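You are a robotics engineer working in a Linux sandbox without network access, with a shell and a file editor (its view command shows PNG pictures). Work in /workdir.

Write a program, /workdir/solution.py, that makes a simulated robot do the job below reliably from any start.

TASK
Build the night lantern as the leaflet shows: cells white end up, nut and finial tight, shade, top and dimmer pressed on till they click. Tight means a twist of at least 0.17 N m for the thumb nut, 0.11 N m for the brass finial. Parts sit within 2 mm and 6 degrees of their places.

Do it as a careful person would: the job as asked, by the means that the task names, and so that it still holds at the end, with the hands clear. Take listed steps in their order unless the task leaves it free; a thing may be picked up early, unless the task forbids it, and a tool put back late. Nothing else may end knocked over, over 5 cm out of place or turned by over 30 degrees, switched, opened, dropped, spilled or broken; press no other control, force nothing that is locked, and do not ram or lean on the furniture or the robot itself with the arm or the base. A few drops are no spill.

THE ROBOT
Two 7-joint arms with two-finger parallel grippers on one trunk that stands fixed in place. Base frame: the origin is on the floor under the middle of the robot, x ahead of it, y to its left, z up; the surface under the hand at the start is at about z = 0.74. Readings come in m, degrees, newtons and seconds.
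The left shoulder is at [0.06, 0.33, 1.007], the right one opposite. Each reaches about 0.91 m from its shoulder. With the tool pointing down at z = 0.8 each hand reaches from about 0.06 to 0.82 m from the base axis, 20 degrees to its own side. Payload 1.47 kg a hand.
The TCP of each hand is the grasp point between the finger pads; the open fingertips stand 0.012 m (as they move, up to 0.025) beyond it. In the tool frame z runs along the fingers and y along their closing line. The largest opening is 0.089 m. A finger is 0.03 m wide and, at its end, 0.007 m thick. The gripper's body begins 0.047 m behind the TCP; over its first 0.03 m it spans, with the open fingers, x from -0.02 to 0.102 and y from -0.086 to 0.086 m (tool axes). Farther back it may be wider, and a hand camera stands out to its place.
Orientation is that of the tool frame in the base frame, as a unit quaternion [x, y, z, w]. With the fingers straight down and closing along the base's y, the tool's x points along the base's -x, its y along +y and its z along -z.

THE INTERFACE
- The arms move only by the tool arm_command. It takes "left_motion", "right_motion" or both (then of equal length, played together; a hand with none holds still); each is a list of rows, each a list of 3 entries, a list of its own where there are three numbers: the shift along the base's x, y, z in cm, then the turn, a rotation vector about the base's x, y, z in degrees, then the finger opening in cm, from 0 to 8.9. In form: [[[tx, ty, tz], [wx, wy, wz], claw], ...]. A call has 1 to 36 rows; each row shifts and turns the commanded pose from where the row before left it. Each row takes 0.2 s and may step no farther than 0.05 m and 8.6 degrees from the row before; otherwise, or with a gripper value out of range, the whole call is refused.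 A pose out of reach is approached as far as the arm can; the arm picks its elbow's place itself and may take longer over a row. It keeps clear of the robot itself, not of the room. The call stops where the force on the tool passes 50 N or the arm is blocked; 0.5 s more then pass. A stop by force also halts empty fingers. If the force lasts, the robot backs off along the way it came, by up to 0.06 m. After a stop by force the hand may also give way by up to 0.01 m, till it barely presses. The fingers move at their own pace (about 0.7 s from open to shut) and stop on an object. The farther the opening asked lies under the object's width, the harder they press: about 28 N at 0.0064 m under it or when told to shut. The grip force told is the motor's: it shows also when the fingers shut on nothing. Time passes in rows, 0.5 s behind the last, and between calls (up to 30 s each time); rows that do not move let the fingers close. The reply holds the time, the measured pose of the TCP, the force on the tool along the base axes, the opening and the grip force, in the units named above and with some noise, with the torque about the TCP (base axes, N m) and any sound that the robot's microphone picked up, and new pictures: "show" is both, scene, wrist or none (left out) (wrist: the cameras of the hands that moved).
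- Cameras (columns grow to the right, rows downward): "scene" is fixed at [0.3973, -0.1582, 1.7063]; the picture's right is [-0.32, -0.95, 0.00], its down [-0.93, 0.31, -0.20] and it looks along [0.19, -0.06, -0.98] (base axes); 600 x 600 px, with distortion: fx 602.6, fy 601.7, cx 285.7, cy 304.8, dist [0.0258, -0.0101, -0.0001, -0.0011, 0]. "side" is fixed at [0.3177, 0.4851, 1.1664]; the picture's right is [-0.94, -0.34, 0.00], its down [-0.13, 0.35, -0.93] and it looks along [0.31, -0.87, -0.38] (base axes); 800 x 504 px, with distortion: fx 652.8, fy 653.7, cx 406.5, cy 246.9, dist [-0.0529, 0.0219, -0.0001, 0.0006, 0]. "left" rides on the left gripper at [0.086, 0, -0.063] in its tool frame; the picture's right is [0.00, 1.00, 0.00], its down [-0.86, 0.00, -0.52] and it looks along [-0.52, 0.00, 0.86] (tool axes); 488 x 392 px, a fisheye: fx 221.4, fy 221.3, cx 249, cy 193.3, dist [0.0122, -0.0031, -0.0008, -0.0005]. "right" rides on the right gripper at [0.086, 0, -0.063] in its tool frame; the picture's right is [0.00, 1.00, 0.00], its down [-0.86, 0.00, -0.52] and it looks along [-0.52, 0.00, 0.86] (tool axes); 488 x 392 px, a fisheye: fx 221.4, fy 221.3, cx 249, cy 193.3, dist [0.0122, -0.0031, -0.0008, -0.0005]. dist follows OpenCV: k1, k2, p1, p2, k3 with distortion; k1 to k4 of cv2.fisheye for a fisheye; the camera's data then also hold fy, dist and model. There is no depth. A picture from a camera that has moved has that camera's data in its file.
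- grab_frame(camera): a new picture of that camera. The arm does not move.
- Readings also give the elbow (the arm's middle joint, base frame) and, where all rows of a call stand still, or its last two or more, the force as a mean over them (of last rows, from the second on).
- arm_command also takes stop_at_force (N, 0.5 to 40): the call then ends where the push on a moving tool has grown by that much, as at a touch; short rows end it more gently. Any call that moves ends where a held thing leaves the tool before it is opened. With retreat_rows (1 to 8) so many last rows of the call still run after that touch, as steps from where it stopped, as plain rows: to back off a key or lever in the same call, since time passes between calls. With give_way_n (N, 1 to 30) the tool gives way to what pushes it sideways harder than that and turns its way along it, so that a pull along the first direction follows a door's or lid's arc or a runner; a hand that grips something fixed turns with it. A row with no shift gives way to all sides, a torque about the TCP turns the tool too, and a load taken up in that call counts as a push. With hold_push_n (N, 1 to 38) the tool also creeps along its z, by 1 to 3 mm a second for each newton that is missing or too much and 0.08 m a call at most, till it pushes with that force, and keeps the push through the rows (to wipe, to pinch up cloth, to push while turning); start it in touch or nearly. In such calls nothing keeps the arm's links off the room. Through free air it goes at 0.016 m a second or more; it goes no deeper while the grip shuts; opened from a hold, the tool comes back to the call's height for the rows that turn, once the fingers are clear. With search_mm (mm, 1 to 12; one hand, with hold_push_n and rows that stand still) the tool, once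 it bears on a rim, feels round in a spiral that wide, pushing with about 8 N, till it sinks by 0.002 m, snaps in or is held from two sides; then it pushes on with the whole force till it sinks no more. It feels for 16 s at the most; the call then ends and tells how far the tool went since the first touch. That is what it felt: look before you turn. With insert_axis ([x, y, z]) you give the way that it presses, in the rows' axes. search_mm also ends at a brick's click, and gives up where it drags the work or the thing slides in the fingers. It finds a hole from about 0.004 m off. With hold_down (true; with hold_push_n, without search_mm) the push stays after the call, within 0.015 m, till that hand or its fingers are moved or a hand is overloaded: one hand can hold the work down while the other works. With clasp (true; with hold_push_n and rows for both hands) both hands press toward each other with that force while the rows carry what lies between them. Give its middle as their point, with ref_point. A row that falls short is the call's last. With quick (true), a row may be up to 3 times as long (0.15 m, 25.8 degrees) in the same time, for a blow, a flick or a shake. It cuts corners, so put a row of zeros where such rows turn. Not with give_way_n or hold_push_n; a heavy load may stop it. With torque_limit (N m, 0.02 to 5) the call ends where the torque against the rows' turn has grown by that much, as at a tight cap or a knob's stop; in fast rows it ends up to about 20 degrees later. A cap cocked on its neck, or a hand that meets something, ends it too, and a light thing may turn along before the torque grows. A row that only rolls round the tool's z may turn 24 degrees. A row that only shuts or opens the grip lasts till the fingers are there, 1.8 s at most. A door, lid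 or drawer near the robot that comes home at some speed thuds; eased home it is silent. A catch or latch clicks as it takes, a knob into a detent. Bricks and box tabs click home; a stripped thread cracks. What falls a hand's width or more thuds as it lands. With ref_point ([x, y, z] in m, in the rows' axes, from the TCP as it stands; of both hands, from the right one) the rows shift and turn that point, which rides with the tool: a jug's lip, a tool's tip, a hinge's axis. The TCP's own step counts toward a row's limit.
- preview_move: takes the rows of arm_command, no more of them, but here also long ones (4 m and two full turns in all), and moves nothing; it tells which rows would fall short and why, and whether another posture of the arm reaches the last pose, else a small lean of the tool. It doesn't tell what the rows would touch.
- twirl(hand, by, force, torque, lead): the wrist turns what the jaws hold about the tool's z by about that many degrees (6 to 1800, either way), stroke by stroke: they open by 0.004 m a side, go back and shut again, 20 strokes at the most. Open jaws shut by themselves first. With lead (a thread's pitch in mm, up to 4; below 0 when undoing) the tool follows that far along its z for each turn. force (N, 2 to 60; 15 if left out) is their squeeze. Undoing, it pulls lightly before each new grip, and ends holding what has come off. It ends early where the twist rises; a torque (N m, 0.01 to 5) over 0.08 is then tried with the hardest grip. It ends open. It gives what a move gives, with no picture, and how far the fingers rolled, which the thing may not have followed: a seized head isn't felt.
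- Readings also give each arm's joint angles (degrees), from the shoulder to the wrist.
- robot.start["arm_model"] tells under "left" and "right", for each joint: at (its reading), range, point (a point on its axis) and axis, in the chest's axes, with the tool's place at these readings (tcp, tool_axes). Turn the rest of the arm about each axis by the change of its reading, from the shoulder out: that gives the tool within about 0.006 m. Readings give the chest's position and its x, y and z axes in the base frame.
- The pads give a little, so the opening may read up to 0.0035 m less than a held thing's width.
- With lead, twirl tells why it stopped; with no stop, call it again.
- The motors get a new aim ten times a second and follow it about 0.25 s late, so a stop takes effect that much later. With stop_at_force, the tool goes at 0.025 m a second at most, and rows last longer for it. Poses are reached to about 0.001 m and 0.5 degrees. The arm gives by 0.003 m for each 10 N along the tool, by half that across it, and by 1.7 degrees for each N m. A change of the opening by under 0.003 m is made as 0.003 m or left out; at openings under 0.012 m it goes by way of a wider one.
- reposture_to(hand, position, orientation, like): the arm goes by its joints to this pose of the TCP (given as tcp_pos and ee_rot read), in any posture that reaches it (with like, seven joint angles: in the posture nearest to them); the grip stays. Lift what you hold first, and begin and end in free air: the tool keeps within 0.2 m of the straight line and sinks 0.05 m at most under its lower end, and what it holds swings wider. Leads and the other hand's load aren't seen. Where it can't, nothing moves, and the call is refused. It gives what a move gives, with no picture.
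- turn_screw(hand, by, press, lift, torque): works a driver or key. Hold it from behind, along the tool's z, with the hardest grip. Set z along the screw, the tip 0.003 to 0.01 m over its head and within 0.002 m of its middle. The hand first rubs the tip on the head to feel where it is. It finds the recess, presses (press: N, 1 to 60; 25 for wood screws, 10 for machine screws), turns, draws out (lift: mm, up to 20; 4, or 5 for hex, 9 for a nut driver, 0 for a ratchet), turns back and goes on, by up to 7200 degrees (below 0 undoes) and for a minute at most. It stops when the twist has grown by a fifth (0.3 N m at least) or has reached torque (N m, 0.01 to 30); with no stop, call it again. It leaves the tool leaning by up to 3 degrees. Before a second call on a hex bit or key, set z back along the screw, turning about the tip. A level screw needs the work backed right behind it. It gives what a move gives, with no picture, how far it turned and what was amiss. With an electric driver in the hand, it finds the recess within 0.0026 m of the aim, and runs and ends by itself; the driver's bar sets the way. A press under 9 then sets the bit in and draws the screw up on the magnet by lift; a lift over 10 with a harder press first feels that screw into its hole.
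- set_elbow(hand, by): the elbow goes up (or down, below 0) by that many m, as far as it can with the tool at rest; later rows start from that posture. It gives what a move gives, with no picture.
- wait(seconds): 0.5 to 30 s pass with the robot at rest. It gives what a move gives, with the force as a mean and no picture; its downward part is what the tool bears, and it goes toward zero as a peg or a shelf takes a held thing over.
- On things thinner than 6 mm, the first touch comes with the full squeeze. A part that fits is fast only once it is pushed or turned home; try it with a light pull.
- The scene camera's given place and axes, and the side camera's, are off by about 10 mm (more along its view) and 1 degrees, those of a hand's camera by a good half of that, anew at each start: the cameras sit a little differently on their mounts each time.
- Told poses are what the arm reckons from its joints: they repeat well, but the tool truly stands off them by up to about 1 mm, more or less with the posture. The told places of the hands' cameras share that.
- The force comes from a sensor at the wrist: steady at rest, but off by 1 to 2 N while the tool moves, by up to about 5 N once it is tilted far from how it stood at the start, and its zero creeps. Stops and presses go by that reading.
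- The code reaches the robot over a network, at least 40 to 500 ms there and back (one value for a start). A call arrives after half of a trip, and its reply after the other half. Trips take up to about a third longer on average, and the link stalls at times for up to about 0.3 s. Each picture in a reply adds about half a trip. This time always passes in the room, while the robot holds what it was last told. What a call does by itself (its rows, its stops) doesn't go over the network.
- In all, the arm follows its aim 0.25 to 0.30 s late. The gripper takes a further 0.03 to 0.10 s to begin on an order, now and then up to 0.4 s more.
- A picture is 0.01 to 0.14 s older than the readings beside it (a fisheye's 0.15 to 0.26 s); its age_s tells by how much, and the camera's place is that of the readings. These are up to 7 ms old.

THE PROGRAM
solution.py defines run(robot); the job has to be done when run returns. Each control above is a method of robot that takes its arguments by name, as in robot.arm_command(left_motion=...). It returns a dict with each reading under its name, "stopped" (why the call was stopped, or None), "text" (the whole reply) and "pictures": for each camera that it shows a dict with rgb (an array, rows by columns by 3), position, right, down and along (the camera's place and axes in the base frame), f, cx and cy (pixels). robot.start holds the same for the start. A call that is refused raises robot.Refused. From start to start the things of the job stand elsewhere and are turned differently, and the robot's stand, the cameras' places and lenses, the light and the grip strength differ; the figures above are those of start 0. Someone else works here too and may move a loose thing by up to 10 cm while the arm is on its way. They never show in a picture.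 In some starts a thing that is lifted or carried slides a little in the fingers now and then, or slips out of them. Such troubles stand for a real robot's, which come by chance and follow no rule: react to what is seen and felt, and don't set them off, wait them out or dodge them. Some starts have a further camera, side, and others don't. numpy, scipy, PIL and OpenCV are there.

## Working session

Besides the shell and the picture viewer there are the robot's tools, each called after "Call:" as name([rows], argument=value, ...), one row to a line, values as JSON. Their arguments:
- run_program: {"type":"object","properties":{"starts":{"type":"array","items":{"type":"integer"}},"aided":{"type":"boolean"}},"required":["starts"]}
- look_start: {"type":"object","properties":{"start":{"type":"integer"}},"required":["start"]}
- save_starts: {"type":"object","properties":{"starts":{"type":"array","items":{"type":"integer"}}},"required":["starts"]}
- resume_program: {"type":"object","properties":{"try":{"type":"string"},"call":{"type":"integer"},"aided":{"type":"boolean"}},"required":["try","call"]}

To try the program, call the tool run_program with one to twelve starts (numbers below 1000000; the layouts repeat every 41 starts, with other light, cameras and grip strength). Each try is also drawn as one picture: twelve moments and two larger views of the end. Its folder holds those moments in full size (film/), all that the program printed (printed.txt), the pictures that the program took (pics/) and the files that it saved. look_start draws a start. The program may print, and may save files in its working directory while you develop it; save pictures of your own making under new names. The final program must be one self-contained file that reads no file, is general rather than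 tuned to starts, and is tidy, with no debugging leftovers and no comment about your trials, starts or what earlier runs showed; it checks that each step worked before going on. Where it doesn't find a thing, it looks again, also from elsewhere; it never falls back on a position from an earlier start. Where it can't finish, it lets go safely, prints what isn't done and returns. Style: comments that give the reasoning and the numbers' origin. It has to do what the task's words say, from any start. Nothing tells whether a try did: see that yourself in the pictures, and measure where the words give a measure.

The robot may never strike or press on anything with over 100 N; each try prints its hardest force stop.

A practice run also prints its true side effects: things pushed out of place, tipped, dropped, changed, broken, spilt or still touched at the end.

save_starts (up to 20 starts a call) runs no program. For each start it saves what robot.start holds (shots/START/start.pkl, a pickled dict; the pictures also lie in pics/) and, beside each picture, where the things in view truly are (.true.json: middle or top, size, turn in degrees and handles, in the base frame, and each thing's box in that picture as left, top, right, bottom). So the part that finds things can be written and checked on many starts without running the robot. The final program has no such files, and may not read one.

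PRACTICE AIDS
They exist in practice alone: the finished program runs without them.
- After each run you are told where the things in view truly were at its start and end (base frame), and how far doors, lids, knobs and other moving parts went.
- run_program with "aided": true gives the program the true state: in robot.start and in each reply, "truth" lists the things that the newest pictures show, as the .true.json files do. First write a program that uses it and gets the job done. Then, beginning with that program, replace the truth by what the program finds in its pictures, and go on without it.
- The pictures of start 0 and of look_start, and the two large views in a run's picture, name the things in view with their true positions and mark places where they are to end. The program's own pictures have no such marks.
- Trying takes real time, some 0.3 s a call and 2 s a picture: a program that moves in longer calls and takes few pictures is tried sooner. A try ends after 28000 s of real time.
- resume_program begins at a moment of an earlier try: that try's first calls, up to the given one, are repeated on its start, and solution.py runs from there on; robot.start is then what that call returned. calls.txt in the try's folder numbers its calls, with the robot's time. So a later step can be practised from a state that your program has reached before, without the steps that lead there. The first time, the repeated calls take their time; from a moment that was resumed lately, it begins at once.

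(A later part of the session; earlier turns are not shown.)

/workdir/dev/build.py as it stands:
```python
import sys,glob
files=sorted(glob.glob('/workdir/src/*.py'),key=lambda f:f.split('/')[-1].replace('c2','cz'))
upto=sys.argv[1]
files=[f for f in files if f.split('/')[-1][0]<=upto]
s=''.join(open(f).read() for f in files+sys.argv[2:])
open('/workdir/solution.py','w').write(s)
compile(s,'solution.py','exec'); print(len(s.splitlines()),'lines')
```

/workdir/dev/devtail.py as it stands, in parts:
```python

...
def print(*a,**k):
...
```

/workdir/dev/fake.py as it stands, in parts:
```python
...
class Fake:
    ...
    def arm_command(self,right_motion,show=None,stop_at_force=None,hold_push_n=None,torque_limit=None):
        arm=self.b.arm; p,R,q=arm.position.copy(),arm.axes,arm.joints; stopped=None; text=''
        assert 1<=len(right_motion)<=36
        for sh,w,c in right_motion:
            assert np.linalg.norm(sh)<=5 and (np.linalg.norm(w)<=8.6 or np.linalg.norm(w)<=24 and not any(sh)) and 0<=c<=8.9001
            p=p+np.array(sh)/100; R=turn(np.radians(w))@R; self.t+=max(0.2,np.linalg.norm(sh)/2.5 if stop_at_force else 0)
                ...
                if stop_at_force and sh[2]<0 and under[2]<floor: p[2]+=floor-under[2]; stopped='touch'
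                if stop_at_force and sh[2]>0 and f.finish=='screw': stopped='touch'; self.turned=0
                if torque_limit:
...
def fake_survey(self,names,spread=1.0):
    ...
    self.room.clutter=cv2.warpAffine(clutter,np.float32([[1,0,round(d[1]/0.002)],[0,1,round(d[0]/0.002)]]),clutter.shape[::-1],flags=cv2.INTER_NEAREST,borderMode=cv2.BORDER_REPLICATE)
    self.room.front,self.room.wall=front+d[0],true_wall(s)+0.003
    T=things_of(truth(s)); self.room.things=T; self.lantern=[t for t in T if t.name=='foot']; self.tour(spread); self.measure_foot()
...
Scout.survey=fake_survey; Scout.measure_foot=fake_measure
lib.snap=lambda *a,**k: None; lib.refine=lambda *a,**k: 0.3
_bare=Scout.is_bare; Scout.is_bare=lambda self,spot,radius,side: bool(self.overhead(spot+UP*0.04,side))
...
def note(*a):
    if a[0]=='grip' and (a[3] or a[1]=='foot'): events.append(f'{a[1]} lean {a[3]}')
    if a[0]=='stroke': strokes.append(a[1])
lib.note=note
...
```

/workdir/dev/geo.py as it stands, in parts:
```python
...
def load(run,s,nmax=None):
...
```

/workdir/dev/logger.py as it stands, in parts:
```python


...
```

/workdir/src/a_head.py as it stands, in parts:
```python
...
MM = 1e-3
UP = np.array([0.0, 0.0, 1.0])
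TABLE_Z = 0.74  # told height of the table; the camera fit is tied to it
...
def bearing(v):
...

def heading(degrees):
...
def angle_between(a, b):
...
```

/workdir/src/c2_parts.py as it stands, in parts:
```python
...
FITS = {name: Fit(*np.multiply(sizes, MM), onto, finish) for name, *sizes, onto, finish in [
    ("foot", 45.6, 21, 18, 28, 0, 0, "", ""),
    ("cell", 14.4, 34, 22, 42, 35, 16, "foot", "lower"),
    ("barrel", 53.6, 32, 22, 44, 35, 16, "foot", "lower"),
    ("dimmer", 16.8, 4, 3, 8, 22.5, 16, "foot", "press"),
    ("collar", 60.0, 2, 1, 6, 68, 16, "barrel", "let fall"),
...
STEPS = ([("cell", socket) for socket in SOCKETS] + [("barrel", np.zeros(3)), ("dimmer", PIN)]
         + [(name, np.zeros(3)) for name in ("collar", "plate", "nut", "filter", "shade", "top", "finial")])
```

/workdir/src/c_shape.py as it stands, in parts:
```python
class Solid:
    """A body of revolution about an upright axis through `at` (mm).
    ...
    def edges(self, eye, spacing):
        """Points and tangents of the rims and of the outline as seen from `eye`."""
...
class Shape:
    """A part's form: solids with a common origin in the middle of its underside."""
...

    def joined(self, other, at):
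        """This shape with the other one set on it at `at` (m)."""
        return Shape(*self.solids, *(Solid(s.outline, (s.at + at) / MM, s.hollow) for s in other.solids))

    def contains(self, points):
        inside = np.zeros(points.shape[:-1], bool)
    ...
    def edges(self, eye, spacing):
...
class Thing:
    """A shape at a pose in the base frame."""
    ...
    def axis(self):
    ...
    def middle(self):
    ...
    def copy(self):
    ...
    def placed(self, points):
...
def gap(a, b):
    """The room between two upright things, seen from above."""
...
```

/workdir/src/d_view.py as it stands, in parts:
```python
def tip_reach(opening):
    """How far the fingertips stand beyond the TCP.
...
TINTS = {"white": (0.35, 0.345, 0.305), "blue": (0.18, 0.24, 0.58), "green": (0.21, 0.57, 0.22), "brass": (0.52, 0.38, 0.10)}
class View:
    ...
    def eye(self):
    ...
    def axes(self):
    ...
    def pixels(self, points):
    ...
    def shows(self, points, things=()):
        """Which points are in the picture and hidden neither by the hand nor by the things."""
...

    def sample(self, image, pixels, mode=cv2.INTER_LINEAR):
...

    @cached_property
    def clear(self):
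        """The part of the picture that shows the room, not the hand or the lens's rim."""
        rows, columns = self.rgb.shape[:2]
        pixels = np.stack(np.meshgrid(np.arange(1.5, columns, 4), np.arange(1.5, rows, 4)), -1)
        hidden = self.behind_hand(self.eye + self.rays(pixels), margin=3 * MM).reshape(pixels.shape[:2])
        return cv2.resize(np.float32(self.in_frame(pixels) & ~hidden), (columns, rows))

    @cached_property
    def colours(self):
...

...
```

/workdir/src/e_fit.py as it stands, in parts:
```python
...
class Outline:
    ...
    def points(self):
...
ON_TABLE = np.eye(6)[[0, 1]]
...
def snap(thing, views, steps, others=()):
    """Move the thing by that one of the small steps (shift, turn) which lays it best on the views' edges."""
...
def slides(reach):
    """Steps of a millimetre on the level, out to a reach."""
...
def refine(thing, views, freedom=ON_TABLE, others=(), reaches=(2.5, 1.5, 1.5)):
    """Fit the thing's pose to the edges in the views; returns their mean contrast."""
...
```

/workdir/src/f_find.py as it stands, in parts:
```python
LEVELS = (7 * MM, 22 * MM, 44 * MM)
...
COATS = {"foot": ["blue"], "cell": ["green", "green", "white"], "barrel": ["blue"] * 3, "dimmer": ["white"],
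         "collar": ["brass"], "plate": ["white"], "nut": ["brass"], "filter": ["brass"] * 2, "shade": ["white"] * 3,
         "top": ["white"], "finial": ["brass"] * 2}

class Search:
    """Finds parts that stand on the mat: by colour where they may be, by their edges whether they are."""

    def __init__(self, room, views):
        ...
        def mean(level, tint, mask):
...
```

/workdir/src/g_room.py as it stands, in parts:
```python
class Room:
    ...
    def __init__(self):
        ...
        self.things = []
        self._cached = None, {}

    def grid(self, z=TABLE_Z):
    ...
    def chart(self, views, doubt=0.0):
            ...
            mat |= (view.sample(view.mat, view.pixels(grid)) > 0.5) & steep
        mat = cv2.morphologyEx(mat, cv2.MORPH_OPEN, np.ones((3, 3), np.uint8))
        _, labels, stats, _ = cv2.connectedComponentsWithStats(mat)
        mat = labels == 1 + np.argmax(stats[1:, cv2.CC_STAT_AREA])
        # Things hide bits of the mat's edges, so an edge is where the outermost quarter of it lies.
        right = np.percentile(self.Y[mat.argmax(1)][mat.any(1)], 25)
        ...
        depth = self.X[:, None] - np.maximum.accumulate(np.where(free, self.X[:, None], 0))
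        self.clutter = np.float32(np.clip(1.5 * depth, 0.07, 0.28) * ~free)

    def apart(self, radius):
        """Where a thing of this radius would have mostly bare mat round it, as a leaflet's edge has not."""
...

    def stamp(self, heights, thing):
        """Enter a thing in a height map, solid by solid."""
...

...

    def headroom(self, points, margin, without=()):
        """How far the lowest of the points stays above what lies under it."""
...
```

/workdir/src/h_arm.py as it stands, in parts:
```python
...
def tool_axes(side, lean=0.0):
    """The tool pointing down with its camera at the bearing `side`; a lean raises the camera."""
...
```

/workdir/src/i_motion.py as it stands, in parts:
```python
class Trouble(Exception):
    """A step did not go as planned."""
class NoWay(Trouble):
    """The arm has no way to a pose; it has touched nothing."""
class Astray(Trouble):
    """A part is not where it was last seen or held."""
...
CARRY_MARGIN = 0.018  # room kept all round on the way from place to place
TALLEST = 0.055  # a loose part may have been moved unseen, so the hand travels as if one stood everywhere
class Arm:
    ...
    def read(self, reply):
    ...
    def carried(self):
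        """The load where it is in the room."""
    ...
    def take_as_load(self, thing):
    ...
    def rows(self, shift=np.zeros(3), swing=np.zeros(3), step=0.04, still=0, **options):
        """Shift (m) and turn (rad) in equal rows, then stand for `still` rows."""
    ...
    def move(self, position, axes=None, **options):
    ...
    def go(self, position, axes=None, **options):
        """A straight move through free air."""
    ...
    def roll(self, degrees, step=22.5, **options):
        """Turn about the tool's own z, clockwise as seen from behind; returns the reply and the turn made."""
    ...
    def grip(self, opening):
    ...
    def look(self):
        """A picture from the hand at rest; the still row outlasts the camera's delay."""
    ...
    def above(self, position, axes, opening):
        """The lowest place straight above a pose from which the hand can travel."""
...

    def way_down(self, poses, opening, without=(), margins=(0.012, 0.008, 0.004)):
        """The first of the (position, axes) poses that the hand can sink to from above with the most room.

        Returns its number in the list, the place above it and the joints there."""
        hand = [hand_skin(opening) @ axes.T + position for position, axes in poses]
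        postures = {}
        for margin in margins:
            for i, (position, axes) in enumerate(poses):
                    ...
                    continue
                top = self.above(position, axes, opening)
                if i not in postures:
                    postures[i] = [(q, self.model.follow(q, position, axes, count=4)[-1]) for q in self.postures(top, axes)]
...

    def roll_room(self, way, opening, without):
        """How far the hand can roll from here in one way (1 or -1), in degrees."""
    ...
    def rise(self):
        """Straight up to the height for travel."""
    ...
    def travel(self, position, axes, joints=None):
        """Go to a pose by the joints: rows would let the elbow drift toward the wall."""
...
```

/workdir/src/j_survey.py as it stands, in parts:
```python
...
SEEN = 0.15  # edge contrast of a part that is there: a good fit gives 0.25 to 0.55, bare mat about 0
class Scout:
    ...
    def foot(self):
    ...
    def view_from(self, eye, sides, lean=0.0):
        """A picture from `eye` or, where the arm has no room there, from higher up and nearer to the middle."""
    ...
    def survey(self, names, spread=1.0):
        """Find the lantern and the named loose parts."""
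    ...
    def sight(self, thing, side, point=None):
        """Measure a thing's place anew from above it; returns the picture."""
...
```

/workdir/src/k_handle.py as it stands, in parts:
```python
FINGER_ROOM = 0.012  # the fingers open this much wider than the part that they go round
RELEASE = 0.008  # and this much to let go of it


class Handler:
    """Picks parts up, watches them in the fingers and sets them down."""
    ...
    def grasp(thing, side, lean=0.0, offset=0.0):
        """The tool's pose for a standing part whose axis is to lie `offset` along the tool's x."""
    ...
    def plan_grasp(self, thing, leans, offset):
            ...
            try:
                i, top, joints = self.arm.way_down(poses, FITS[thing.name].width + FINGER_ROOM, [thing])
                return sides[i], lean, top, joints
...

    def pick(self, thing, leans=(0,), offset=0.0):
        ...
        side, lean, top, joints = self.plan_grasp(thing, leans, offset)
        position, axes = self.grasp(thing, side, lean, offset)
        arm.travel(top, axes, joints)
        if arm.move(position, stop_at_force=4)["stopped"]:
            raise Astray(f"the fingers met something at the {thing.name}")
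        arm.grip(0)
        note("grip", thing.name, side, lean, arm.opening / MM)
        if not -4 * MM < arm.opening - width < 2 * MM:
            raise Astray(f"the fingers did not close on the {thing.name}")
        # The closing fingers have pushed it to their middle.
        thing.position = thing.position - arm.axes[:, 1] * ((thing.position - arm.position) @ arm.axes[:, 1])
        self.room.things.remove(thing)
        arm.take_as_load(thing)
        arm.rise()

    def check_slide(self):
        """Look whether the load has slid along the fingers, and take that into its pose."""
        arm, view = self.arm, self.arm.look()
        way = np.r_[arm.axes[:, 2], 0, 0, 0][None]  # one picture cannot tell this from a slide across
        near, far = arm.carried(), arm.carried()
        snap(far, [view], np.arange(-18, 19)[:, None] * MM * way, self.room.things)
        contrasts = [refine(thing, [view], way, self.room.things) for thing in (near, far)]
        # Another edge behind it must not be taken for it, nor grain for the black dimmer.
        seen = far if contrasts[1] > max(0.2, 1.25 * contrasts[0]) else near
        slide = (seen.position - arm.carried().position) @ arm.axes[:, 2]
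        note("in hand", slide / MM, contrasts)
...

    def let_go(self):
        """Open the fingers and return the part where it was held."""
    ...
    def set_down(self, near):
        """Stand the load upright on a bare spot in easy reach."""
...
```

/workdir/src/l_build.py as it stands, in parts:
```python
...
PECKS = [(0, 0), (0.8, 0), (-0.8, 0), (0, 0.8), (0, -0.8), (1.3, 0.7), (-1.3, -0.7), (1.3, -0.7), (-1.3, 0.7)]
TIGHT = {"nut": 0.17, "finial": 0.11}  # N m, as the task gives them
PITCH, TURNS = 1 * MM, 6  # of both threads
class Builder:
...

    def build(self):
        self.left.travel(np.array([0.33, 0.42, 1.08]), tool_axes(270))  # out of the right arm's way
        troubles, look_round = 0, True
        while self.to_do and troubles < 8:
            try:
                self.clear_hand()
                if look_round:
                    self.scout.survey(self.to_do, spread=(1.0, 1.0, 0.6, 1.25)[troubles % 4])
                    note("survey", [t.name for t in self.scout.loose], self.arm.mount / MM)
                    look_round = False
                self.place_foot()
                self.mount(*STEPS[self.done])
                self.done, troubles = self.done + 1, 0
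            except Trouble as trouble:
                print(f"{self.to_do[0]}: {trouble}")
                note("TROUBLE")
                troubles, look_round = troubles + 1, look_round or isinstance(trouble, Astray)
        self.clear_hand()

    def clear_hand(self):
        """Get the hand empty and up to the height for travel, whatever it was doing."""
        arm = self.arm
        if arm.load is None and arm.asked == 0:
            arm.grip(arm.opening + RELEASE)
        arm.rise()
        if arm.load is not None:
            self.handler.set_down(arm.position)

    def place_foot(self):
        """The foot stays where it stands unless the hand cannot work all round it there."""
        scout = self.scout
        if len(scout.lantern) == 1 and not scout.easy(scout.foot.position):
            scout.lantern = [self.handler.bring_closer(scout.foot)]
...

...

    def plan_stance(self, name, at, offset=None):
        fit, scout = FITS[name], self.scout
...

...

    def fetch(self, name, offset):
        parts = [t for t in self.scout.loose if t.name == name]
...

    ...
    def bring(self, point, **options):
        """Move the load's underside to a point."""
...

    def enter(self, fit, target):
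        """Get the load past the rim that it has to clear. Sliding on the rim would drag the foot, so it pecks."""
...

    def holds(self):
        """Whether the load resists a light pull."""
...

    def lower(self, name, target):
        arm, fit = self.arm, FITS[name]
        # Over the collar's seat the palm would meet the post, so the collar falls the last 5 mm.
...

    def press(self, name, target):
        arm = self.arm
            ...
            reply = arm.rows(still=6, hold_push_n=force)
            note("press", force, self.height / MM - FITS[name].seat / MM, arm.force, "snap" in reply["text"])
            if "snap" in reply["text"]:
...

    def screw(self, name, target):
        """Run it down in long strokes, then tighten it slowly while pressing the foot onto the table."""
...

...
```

```bash
cd /workdir; cat > /tmp/ed.py <<'E'
def sub(f,a,b,n=1):
    f='/workdir/'+f; s=open(f).read(); assert a in s,(f,a); open(f,'w').write(s.replace(a,b,n))
def cut(f,a,b,new):
    f='/workdir/'+f; s=open(f).read(); i=s.index(a); j=s.index(b,i) if b else len(s); open(f,'w').write(s[:i]+new+s[j:])
E
python3 - <<'E'
import sys; sys.path.insert(0,'/tmp')
from ed import *
f='src/g_room.py'
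cut(f,'    def stamp','    def headroom','''    def stamped(self, things):
        """The height map with the things in it, drawn as piles of discs from the bottom up."""
        discs = []
        for thing in things:
            tilt, toward = np.radians(thing.tilt), bearing(thing.axis)
            for solid in (s for s in thing.shape.solids if not s.hollow):
                for a, b in zip(solid.points, solid.points[1:]):
                    for r, z in np.linspace(a, b, 2 + int(abs(b[1] - a[1]) / (4 * MM))):
                        x, y, z = thing.placed(solid.at + UP * z)
                        discs.append((z + r * np.sin(tilt) - TABLE_Z, y - self.Y[0], x - self.X[0],
                                      max(r * abs(np.cos(tilt)), min(r, 3 * MM)), r, toward))
        heights = np.zeros_like(self.clutter)
        for height, *sizes, toward in sorted(discs):
            column, row, short, long = (int(size / self.CELL * 16) for size in sizes)
            cv2.ellipse(heights, (column, row), (short, long), 90 - toward, 0, 360, float(height), -1, shift=4)
        return np.maximum(heights, self.clutter)

    def heights(self, margin, without=()):
        """The height map with everything widened by the margin."""
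        things, width = [t for t in self.things if t not in without], int(round(margin / self.CELL))
        key = width, *((t.shape, *t.position, *t.axis) for t in things)
        if key not in self.maps:
            disc = cv2.getStructuringElement(cv2.MORPH_ELLIPSE, (2 * width + 1,) * 2)
            heights = cv2.dilate(self.heights(0, without), disc) if width else self.stamped(things)
            self.maps = dict(list(self.maps.items())[-30:] + [(key, heights)])
        return self.maps[key]

''')
sub(f,"        self._cached = None, {}\n","        self.maps = {}  # the height maps last asked for\n")
sub(f,"0.07, 0.28) * ~free)\n","0.07, 0.28) * ~free)\n        self.maps = {}\n")
sub(f,"np.ones((3, 3), np.uint8))\n\n    def stamped","np.ones((3, 3), np.uint8))\n        self.maps = {}\n\n    def stamped")
f='src/i_motion.py'
sub(f,'opening, without=(), margins=(0.012, 0.008, 0.004)):','opening, without=(), lift=0.0):')
sub(f,'''        Returns its number in the list, the place above it and the joints there."""''','''        Returns its number in the list, the place above it (by `lift` at least) and the joints there."""''')
sub(f,'for margin in margins:','for margin in (0.012, 0.008, 0.004):')
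sub(f,'top = self.above(position, axes, opening)\n                if i not','top = self.above(position + UP * lift, axes, opening)\n                if i not')
f='src/k_handle.py'
sub(f,'FITS[thing.name].width + FINGER_ROOM, [thing])','FITS[thing.name].width + FINGER_ROOM, [thing], LIFT)')
sub(f,'to let go of it\n','to let go of it\nLIFT = TALLEST + CARRY_MARGIN + 2 * MM  # from the table to the height for travel\n')
cut(f,'        position, axes = self.grasp(thing, side, lean, offset)','    def check_slide','''        position, axes = self.grasp(thing, side, lean, offset)
        arm.travel(top, axes, joints)
        self.take(thing, position)
        arm.rise()

    def take(self, thing, position):
        """Sink to a position with the fingers round the thing, and close them."""
        arm = self.arm
        if arm.move(position, stop_at_force=4)["stopped"]:
            raise Astray(f"the fingers met something at the {thing.name}")
        self.close_on(thing)

    def close_on(self, thing):
        arm = self.arm
        arm.grip(0)
        note("grip", thing.name, round(arm.side), round(angle_between(arm.axes[:, 2], -UP) / 5) * 5, arm.opening / MM)
        if not -4 * MM < arm.opening - FITS[thing.name].width < 2 * MM:  # the pads give by up to 3.5 mm
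            raise Astray(f"the fingers did not close on the {thing.name}")
        # They have pushed it to their middle.
        thing.position = thing.position - arm.axes[:, 1] * ((thing.position - arm.position) @ arm.axes[:, 1])
        self.room.things = [t for t in self.room.things if t is not thing]
        arm.take_as_load(thing)

''')
f='src/c_shape.py'
sub(f,'''    def joined(self, other, at):
        """This shape with the other one set on it at `at` (m)."""
        return Shape(*self.solids, *(Solid(s.outline, (s.at + at) / MM, s.hollow) for s in other.solids))

''','''    @cached_property
    def faces(self):
        """Points all over its main body, off the edges."""
        outline = self.solids[0].points
        rings = np.vstack([np.linspace(a, b, 3 + int(np.linalg.norm(b - a) / (5 * MM)))[1:-1]
                           for a, b in zip(outline, np.roll(outline, -1, axis=0)) if a[0] or b[0]])
        return np.array([heading(a) * r + UP * z for r, z in rings for a in range(0, 360, 15)])

''')
f='src/f_find.py'
sub(f,'''

class Search:''','''

def coat_share(thing, views, others):
    """How much of what the views show of the thing has its colour (0 to 1)."""
    faces, coats = thing.shape.faces, COATS[thing.name]
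    levels = np.abs(faces[:, 2:] - LEVELS[:len(coats)]).argmin(1)
    tints = np.array([list(TINTS).index(coat) for coat in coats])[levels]
    shares = []
    for view in views:
        seen = view.shows(thing.placed(faces), [thing, *others])
        if seen.any():
            shares += list(view.sample(view.tints, view.pixels(thing.placed(faces[seen])))[np.arange(seen.sum()), tints[seen]])
    return float(np.mean(shares)) if shares else 0.0


class Search:''')
f='src/l_build.py'
cut(f,'    def build(self)','    def place_foot','''    def build(self):
        self.left.travel(np.array([0.33, 0.42, 1.08]), tool_axes(270))  # out of the right arm's way
        troubles, look_round = 0, True
        while self.to_do and troubles < 8:
            name, at = STEPS[self.done]
            try:
                self.clear_hand()
                if not (troubles and self.scout.lantern and self.resume(name, at)):
                    if look_round:
                        self.scout.survey(self.to_do, spread=(1.0, 1.0, 0.6, 1.25)[troubles % 4])
                        note("survey", len(self.scout.loose), len(self.to_do), self.arm.mount / MM)
                        look_round = False
                    self.place_foot()
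                    self.mount(name, at)
                self.done, troubles = self.done + 1, 0
            except Trouble as trouble:
                print(f"{name}: {trouble}")
                troubles, look_round = troubles + 1, look_round or isinstance(trouble, Astray)
        self.clear_hand()

    def clear_hand(self):
        """Get the hand empty and up to the height for travel, whatever it was doing."""
        arm = self.arm
        if arm.load is not None and arm.load.name != "foot" and gap(arm.carried(), self.scout.foot) < 0 and self.holds():
            self.handler.let_go()  # pulling harder would lift the lantern
        if arm.load is None and arm.asked == 0:
            arm.grip(arm.opening + RELEASE)
        arm.rise()
        if arm.load is not None:
            self.handler.set_down(arm.position)

''')
cut(f,'    def plan_stance','    def fetch','''    def plan_stance(self, part, at, offset=None):
        """How the hand stands to hold the part at its place: side, offset, the place above and the joints there."""
        stances = [s for s in self.stances(part.name, at) if offset in (None, s[1])]
        poses = [Handler.grasp(part, side, offset=shift) for side, shift in stances]
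        i, top, joints = self.arm.way_down(poses, FITS[part.name].width + FINGER_ROOM, self.scout.lantern + [part])
        return *stances[i], top, joints

    def seated(self, name, at):
        """The part where it belongs. What guides it may itself stand a little off the foot's axis."""
        fit, scout = FITS[name], self.scout
        guide = next(t for t in scout.lantern if t.name == fit.onto)
        return Thing(name, np.r_[guide.placed(at * MM)[:2], TABLE_Z + fit.seat])

    def sight_lantern(self, name, at, side):
        scout, fit = self.scout, FITS[name]
        view = scout.sight(scout.foot, side, scout.foot.placed(at * MM + UP * fit.entry))
        guide = next(t for t in scout.lantern if t.name == fit.onto)
        if guide is not scout.foot:
            seen = guide.copy()
            contrast = refine(seen, [view], ON_TABLE, [t for t in scout.occluders if t is not guide])
            note("guide", (seen.position - guide.position)[:2] / MM, (seen.position - scout.foot.position)[:2] / MM, contrast)
            if contrast > SEEN:
                guide.position = seen.position
        return view

    def mount(self, name, at):
        """Fetch a part and put it on."""
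        arm = self.arm
        note("MOUNT", name)
        _, offset, _, _ = self.plan_stance(self.seated(name, at), at)
        self.fetch(name, offset)
        side, _, _, _ = self.plan_stance(self.seated(name, at), at, offset)
        self.sight_lantern(name, at, side)
        seat = self.seated(name, at)
        side, _, top, joints = self.plan_stance(seat, at, offset)
        arm.travel(top, tool_axes(side), joints)
        self.enter(seat)
        self.finish(seat)

    def resume(self, name, at):
        """After a trouble the part may be on the lantern already; then finish it from there."""
        arm, scout, fit = self.arm, self.scout, FITS[name]
        self.room.things = [t for t in self.room.things if t in scout.lantern or gap(t, scout.foot) > -0.01]
        side, _, _, _ = self.plan_stance(self.seated(name, at), at)
        try:
            views = [self.sight_lantern(name, at, side)]
        except Astray:
            return False
        seat = self.seated(name, at)
        top = seat.position + UP * (fit.entry - fit.seat + seat.shape.height)
        views += [scout.view_from(top + heading(s) * 0.08 + UP * 0.12, [s]) for s in (side, side + 110)]
        part = seat.copy()
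        snap(part, views, np.arange(-2 * MM, fit.entry - fit.seat + 4 * MM, MM)[:, None] * np.eye(6)[2], scout.lantern)
        snap(part, views, slides(4 * MM), scout.lantern)
        contrast, share = refine(part, views, np.eye(6)[:5], scout.lantern), coat_share(part, views, scout.lantern)
        note("on lantern", name, (part.position - seat.position) / MM, part.tilt, contrast, share)
        if contrast < SEEN or share < 0.4:
            return False
        if fit.finish in ("lower", "let fall") and np.linalg.norm(part.position - seat.position) < 1.5 * MM:
            scout.lantern.append(seat)
            self.room.things.append(seat)
            return True
        self.room.things.append(part)
        side, offset, top, joints = self.plan_stance(part, at)
        arm.grip(fit.width + FINGER_ROOM)
        arm.travel(top, tool_axes(side), joints)
        self.handler.take(part, Handler.grasp(part, side, offset=offset)[0])
        if not self.is_in(fit):
            raise Trouble("it lies on the rim")
        self.finish(seat)
        return True

    def finish(self, seat):
        """Take a part that has entered home, and let go of it."""
        arm, finish = self.arm, FITS[seat.name].finish
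        {"lower": self.lower, "let fall": self.lower, "press": self.press, "screw": self.screw}[finish](seat)
        part = self.handler.let_go()
        part.position, part.rotation = seat.position, seat.rotation
        arm.rise()
        self.inspect(part)
        self.scout.lantern.append(part)

''')
cut(f,'    def enter(self','    def holds','''    def enter(self, seat):
        """Get the load past the rim that it has to clear. Sliding on the rim would drag the foot, so it pecks."""
        arm, fit = self.arm, FITS[seat.name]
        self.handler.check_slide()
        if not fit.lowest < arm.load.position[2] - tip_reach(fit.width) < fit.highest:
            raise Trouble("it has slid in the fingers")
        entry = seat.position + UP * (fit.entry - fit.seat)
        if self.bring(entry + UP * 0.004, stop_at_force=3)["stopped"]:
            raise Trouble("it met something on the way down")
        for x, y in PECKS:
            place = entry + arm.aim_axes @ [x * MM, y * MM, 0]
            if x or y:
                arm.go(arm.aim + UP * (fit.entry + 0.003 - self.height))
                self.bring(place + UP * 0.003)
            if self.bring(place - UP * 0.005, step=1 * MM, stop_at_force=2.5)["stopped"]:
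                arm.rows(still=3, hold_push_n=3)  # a chamfer may still draw it in
            note("peck", x, y, (arm.carried().position - entry) / MM, arm.force)
            if self.is_in(fit):
                return
        raise Trouble("it does not go in")

    def is_in(self, fit):
        return self.holds() if fit.finish == "screw" else self.height < fit.entry - 0.002

''')
sub(f,'''    def lower(self, name, target):
        arm, fit = self.arm, FITS[name]''','''    def lower(self, seat):
        arm, fit = self.arm, FITS[seat.name]''')
sub(f,'def press(self, name, target):','def press(self, seat):')
sub(f,'FITS[name].seat / MM, arm.force','FITS[seat.name].seat / MM, arm.force')
cut(f,'    def screw','def job','''    def screw(self, seat):
        """Run it down in long strokes, then tighten it slowly while pressing the foot onto the table."""
        arm, turned = self.arm, 0.0
        if arm.roll_room(1, arm.load_width, self.scout.lantern) < 45:
            self.regrip(seat, arm.carried().position[2] - seat.position[2])
        while True:
            reply, degrees = self.stroke(315, hold_push_n=4, torque_limit=0.1)
            turned += degrees
            note("stroke", degrees, turned, self.height / MM, reply["right_moment"], reply["stopped"])
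            if reply["stopped"]:
                break
            if turned > 1.5 * TURNS * 360:
                raise Trouble("it turns without getting tight")
            self.regrip(seat, PITCH * max(0, TURNS - turned / 360))
        for push in (14, 18, 22):
            self.regrip(seat, 0)
            reply, degrees = self.stroke(108, step=3, hold_push_n=push, torque_limit=1.5 * TIGHT[seat.name])
            note("tighten", degrees, self.height / MM, reply["right_moment"], reply["stopped"])
            if "torque" in (reply["stopped"] or ""):
                return
        raise Trouble("it does not get tight")

    def stroke(self, most, **options):
        arm = self.arm
        room = arm.roll_room(1, arm.load_width, self.scout.lantern)
        if not room:
            raise NoWay("the wrist has no room to turn")
        return arm.roll(min(most, room), **options)

    def regrip(self, seat, height):
        """Let go, turn the hand back and take hold again; steps of 45 degrees land on the nut's flats."""
        arm, part = self.arm, self.handler.let_go()
        part.position, part.rotation = seat.position + UP * height, seat.rotation
        arm.go(*Handler.grasp(part, arm.side))
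        back = arm.roll_room(-1, arm.asked, self.scout.lantern + [part]) // 45 * 45
        if back:
            arm.roll(-back)
            arm.go(*Handler.grasp(part, arm.side))
        self.handler.close_on(part)

    def inspect(self, part):
        seen, view = part.copy(), self.arm.look()
        others = [t for t in self.room.things if t is not part]
        snap(seen, [view], np.arange(-4, 20)[:, None] * MM * np.eye(6)[2], others)
        contrast = refine(seen, [view], np.eye(6)[[2]], others)
        note("inspect", part.name, (seen.position - part.position)[2] / MM, contrast, coat_share(seen, [view], others))


''')
sub('dev/fake.py',"strokes.append(a[1])","strokes.append(round(a[1]))")
sub('dev/fake.py',"lib.snap=","lib.coat_share=lambda *a: 0; lib.snap=")
sub('dev/fake.py',"    self.room.front,self.room.wall=","    self.room.maps={}; self.room.front,self.room.wall=")
sub('dev/fake.py',"if stop_at_force and sh[2]>0 and f.finish=='screw':","if stop_at_force and sh[2]>0 and f.finish=='screw' and on:")
E
export OMP_NUM_THREADS=1 OPENBLAS_NUM_THREADS=1; (timeout 560 python3 dev/fake.py 1 2 4 5 6 8 9 10 12 13 14  > /tmp/f1.txt 2>&1 &) ; timeout 560 python3 dev/fake.py 15 17 20 21 24 25 26 27 28 29 3 > /tmp/f2.txt 2>&1; sleep 8; cat /tmp/f1.txt /tmp/f2.txt | uniq -c | cut -c1-220
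```

```text
      1 plate: no free way for the right arm
      1 1 left [] calls 381 t 659 cpu 33.2 strokes 16 ['collar lean 25']
      1 2 left [] calls 408 t 700 cpu 32.2 strokes 16 ['barrel lean 15', 'oblique 45', 'collar lean 35', 'shade lean 15']
      1 4 left [] calls 368 t 628 cpu 13.7 strokes 16 ['collar lean 15']
      1 5 left [] calls 356 t 615 cpu 26.2 strokes 16 []
      1 6 left [] calls 380 t 667 cpu 19.6 strokes 16 ['foot lean 15']
      1 8 left [] calls 388 t 669 cpu 21.7 strokes 16 ['oblique 45', 'collar lean 35', 'plate lean 25']
      1 9 left [] calls 376 t 663 cpu 19.9 strokes 16 ['top lean 15']
      1 10 left [] calls 371 t 633 cpu 14.9 strokes 16 ['plate lean 15']
      1 12 left [] calls 370 t 639 cpu 16.4 strokes 16 ['collar lean 15']
      1 13 left [] calls 369 t 622 cpu 15.2 strokes 16 ['collar lean 15']
      1 barrel: no free way for the right arm
      1 15 left [] calls 412 t 704 cpu 32.0 strokes 16 ['barrel lean 15', 'dimmer lean 15']
      1 17 left [] calls 404 t 712 cpu 19.3 strokes 16 ['cell lean 15', 'collar lean 15', 'shade lean 15']
      1 collar: no free way for the right arm
      1 20 left [] calls 393 t 688 cpu 23.0 strokes 16 ['collar lean 15', 'shade lean 15']
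      1 21 left [] calls 392 t 672 cpu 18.8 strokes 16 ['barrel lean 15', 'collar lean 25']
      1 24 left [] calls 402 t 686 cpu 20.9 strokes 16 ['dimmer lean 15', 'collar lean 15', 'filter lean 15']
      1 25 left [] calls 378 t 645 cpu 15.4 strokes 16 ['foot lean 0']
      1 26 left [] calls 368 t 626 cpu 17.0 strokes 16 ['plate lean 25']
      1 27 left [] calls 405 t 691 cpu 14.7 strokes 16 ['cell lean 25', 'dimmer lean 15', 'collar lean 15']
      1 28 left [] calls 379 t 651 cpu 17.6 strokes 16 ['collar lean 25']
      1 29 left [] calls 387 t 670 cpu 21.1 strokes 16 ['dimmer lean 15', 'collar lean 15']
      1 3 left [] calls 370 t 636 cpu 18.7 strokes 16 ['collar lean 15']
```

```bash
cd /workdir; pkill -f fake.py; python3 dev/build.py l dev/logger.py dev/devtail.py
```

```text
1698 lines
```

Call:
run_program(starts=[11,2,6,17])

```text
start 11: the program ran to its end; ended at 967 s after 605 calls; force stops 0; side effects: none; picture: runs/017_start11/film.png
truly, at the start (base frame, m): lantern foot middle [0.603, -0.107, 0.783], turned -78.0 degrees; green cell middle [0.41, -0.057, 0.765], turned -20.0 degrees; green cell middle [0.479, -0.073, 0.765], turned -70.0 degrees; green cell middle [0.513, -0.118, 0.765], turned -83.0 degrees; battery barrel middle [0.411, 0.062, 0.766], turned -158.0 degrees; brass collar middle [0.603, 0.017, 0.746], turned -57.0 degrees; light plate middle [0.73, -0.19, 0.747], turned -130.0 degrees; amber filter middle [0.435, -0.222, 0.757], turned -150.0 degrees; thumb nut middle [0.417, -0.111, 0.748], turned -77.0 degrees; lantern shade middle [0.656, -0.303, 0.766], turned -160.0 degrees; lantern top middle [0.457, -0.35, 0.753], turned 153.0 degrees; brass finial middle [0.541, -0.43, 0.754],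 turned 79.0 degrees; dimmer cap middle [0.593, -0.205, 0.747], turned 164.0 degrees; foremast middle [0.575, 0.165, 0.771], turned -90.0 degrees; anchor winch middle [0.475, 0.165, 0.747], turned -90.0 degrees; deck crane middle [0.475, 0.25, 0.755], turned -90.0 degrees
truly, at the end (base frame, m): lantern foot middle [0.597, -0.106, 0.783], turned -74.0 degrees; green cell middle [0.609, -0.102, 0.781], turned 145.0 degrees; green cell middle [0.589, -0.097, 0.781], turned 51.0 degrees; green cell middle [0.595, -0.117, 0.781], turned 38.0 degrees; battery barrel middle [0.597, -0.106, 0.782], turned -155.0 degrees; brass collar middle [0.597, -0.106, 0.762], turned 157.0 degrees; light plate middle [0.598, -0.105, 0.815], turned -128.0 degrees; amber filter middle [0.597, -0.105, 0.834], turned -151.0 degrees; thumb nut middle [0.597, -0.106, 0.825], turned -152.0 degrees; lantern shade middle [0.598, -0.105, 0.843], turned -165.0 degrees; lantern top middle [0.598, -0.105, 0.876], turned 153.0 degrees; brass finial middle [0.598, -0.105, 0.895], turned 72.0 degrees; dimmer cap middle [0.556, -0.118, 0.764], turned 60.0 degrees; lantern leaflet middle [0.898, -0.143, 0.873], turned -91.0 degrees; foremast middle [0.575, 0.165, 0.771], turned -90.0 degrees; anchor winch middle [0.475, 0.165, 0.747], turned -90.0 degrees
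collar: it has slid in the fingers
nut: it does not go in
nut: it does not go in
top: the top slipped out of the fingers
to do []

start 2: the program ran to its end; ended at 839 s after 494 calls; force stops 0; side effects: none; picture: runs/017_start2/film.png
truly, at the start (base frame, m): lantern foot middle [0.677, -0.235, 0.783], turned -92.0 degrees; green cell middle [0.68, -0.079, 0.765], turned -178.0 degrees; green cell middle [0.586, -0.136, 0.765], turned -102.0 degrees; green cell middle [0.651, -0.327, 0.765], turned 73.0 degrees; battery barrel middle [0.739, -0.099, 0.766], turned -21.0 degrees; brass collar middle [0.79, 0.056, 0.746], turned 177.0 degrees; light plate middle [0.496, -0.059, 0.747], turned 159.0 degrees; amber filter middle [0.502, -0.17, 0.757], turned 39.0 degrees; thumb nut middle [0.582, -0.313, 0.748], turned 115.0 degrees; lantern shade middle [0.801, -0.211, 0.766], turned 72.0 degrees; lantern top middle [0.723, -0.446, 0.753], turned -101.0 degrees; brass finial middle [0.653, -0.449, 0.754], turned -56.0 degrees; dimmer cap middle [0.537, -0.225, 0.747], turned 106.0 degrees; anchor winch middle [0.575, 0.115, 0.747], turned -90.0 degrees; foremast middle [0.675, 0.115, 0.771], turned -90.0 degrees; deck crane middle [0.575, 0.2, 0.755], turned -90.0 degrees
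truly, at the end (base frame, m): lantern foot middle [0.674, -0.232, 0.783], turned -95.0 degrees; green cell middle [0.667, -0.242, 0.781], turned -64.0 degrees; green cell middle [0.686, -0.233, 0.781], turned 39.0 degrees; green cell middle [0.669, -0.221, 0.781], turned -173.0 degrees; battery barrel middle [0.674, -0.232, 0.782], turned -30.0 degrees; brass collar middle [0.674, -0.232, 0.762], turned 169.0 degrees; light plate middle [0.675, -0.232, 0.815], turned 155.0 degrees; amber filter middle [0.675, -0.233, 0.834], turned 45.0 degrees; thumb nut middle [0.674, -0.232, 0.825], turned 10.0 degrees; lantern shade middle [0.675, -0.232, 0.843], turned 63.0 degrees; lantern top middle [0.675, -0.232, 0.876], turned -129.0 degrees; brass finial middle [0.675, -0.232, 0.895], turned -77.0 degrees; dimmer cap middle [0.631, -0.228, 0.764], turned -124.0 degrees; lantern leaflet middle [0.96, -0.277, 0.873], turned -89.0 degrees; foremast middle [0.675, 0.115, 0.771], turned -90.0 degrees; anchor winch middle [0.575, 0.115, 0.747], turned -90.0 degrees
nut: it does not go in
to do []

start 6: the program ran to its end; ended at 920 s after 556 calls; force stops 0; side effects: none; picture: runs/017_start6/film.png
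truly, at the start (base frame, m): lantern foot middle [0.625, -0.485, 0.783], turned -136.0 degrees; green cell middle [0.639, -0.114, 0.765], turned 41.0 degrees; green cell middle [0.481, -0.136, 0.765], turned -102.0 degrees; green cell middle [0.566, -0.238, 0.765], turned -34.0 degrees; battery barrel middle [0.61, 0.03, 0.766], turned 133.0 degrees; brass collar middle [0.641, -0.267, 0.746], turned 49.0 degrees; light plate middle [0.733, -0.085, 0.747], turned -135.0 degrees; amber filter middle [0.48, -0.073, 0.757], turned 83.0 degrees; thumb nut middle [0.346, -0.288, 0.748], turned 99.0 degrees; lantern shade middle [0.545, -0.167, 0.766], turned -59.0 degrees; lantern top middle [0.369, -0.344, 0.753], turned -89.0 degrees; brass finial middle [0.5, -0.277, 0.754], turned -65.0 degrees; dimmer cap middle [0.55, -0.363, 0.747], turned 0.0 degrees; anchor winch middle [0.475, 0.115, 0.747], turned -90.0 degrees; foremast middle [0.575, 0.115, 0.771], turned -90.0 degrees
truly, at the end (base frame, m): lantern foot middle [0.635, -0.412, 0.783], turned 180.0 degrees; green cell middle [0.639, -0.114, 0.765], turned 41.0 degrees; green cell middle [0.586, -0.331, 0.765], turned -164.0 degrees; green cell middle [0.535, -0.367, 0.747], turned 151.0 degrees; battery barrel middle [0.61, 0.03, 0.766], turned 133.0 degrees; brass collar middle [0.641, -0.267, 0.746], turned 49.0 degrees; light plate middle [0.733, -0.085, 0.747], turned -135.0 degrees; amber filter middle [0.48, -0.073, 0.757], turned 83.0 degrees; thumb nut middle [0.346, -0.288, 0.748], turned 99.0 degrees; lantern shade middle [0.545, -0.167, 0.766], turned -59.0 degrees; lantern top middle [0.369, -0.344, 0.753], turned -89.0 degrees; brass finial middle [0.5, -0.277, 0.754], turned -65.0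 degrees; dimmer cap middle [0.527, -0.349, 0.747], turned -1.0 degrees; lantern leaflet middle [0.899, -0.23, 0.873], turned -90.0 degrees; crane tower middle [0.475, 0.28, 0.755], turned -90.0 degrees; model hull middle [0.565, 0.356, 0.802], turned -90.0 degrees
cell: it does not go in
cell: it does not go in
cell: it does not go in
cell: it does not go in
cell: it does not go in
cell: it does not go in
cell: it does not go in
cell: it does not go in
to do ['cell', 'cell', 'cell', 'barrel', 'dimmer', 'collar', 'plate', 'nut', 'filter', 'shade', 'top', 'finial']

start 17: the program ran to its end; ended at 519 s after 252 calls; force stops 0; side effects: none; picture: runs/017_start17/film.png
truly, at the start (base frame, m): lantern foot middle [0.429, -0.186, 0.783], turned -84.0 degrees; green cell middle [0.607, -0.074, 0.765], turned 164.0 degrees; green cell middle [0.498, -0.062, 0.765], turned -128.0 degrees; green cell middle [0.545, -0.516, 0.765], turned -18.0 degrees; battery barrel middle [0.585, -0.275, 0.766], turned -17.0 degrees; brass collar middle [0.756, -0.103, 0.746], turned 53.0 degrees; light plate middle [0.606, -0.439, 0.747], turned -7.0 degrees; amber filter middle [0.495, -0.31, 0.757], turned 175.0 degrees; thumb nut middle [0.547, -0.365, 0.748], turned -175.0 degrees; lantern shade middle [0.761, -0.445, 0.766], turned -6.0 degrees; lantern top middle [0.438, -0.479, 0.753], turned -136.0 degrees; brass finial middle [0.5, -0.414, 0.754], turned -84.0 degrees; dimmer cap middle [0.66, -0.271, 0.747], turned 81.0 degrees; anchor winch middle [0.525, 0.115, 0.747], turned -90.0 degrees; foremast middle [0.625, 0.115, 0.771], turned -90.0 degrees; deck crane middle [0.525, 0.2, 0.755], turned -90.0 degrees
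truly, at the end (base frame, m): lantern foot middle [0.429, -0.186, 0.783], turned -84.0 degrees; green cell middle [0.607, -0.074, 0.765], turned 164.0 degrees; green cell middle [0.441, -0.185, 0.781], turned 29.0 degrees; green cell middle [0.545, -0.516, 0.765], turned -18.0 degrees; battery barrel middle [0.585, -0.275, 0.766], turned -17.0 degrees; brass collar middle [0.756, -0.103, 0.746], turned 53.0 degrees; light plate middle [0.606, -0.439, 0.747], turned -7.0 degrees; amber filter middle [0.495, -0.31, 0.757], turned 175.0 degrees; thumb nut middle [0.547, -0.365, 0.748], turned -175.0 degrees; lantern shade middle [0.761, -0.445, 0.766], turned -6.0 degrees; lantern top middle [0.438, -0.479, 0.753], turned -136.0 degrees; brass finial middle [0.5, -0.414, 0.754], turned -84.0 degrees; dimmer cap middle [0.66, -0.271, 0.747], turned 81.0 degrees; crane tower middle [0.525, 0.28, 0.755], turned -90.0 degrees; model hull middle [0.615, 0.356, 0.802], turned -90.0 degrees; deck crane middle [0.525, 0.2, 0.755], turned -90.0 degrees
cell: the fingers met something at the cell
cell: the fingers met something at the cell
cell: the fingers met something at the cell
cell: the fingers met something at the cell
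cell: the fingers met something at the cell
cell: the fingers met something at the cell
cell: the fingers met something at the cell
cell: the fingers met something at the cell
to do ['cell', 'cell', 'barrel', 'dimmer', 'collar', 'plate', 'nut', 'filter', 'shade', 'top', 'finial']
```

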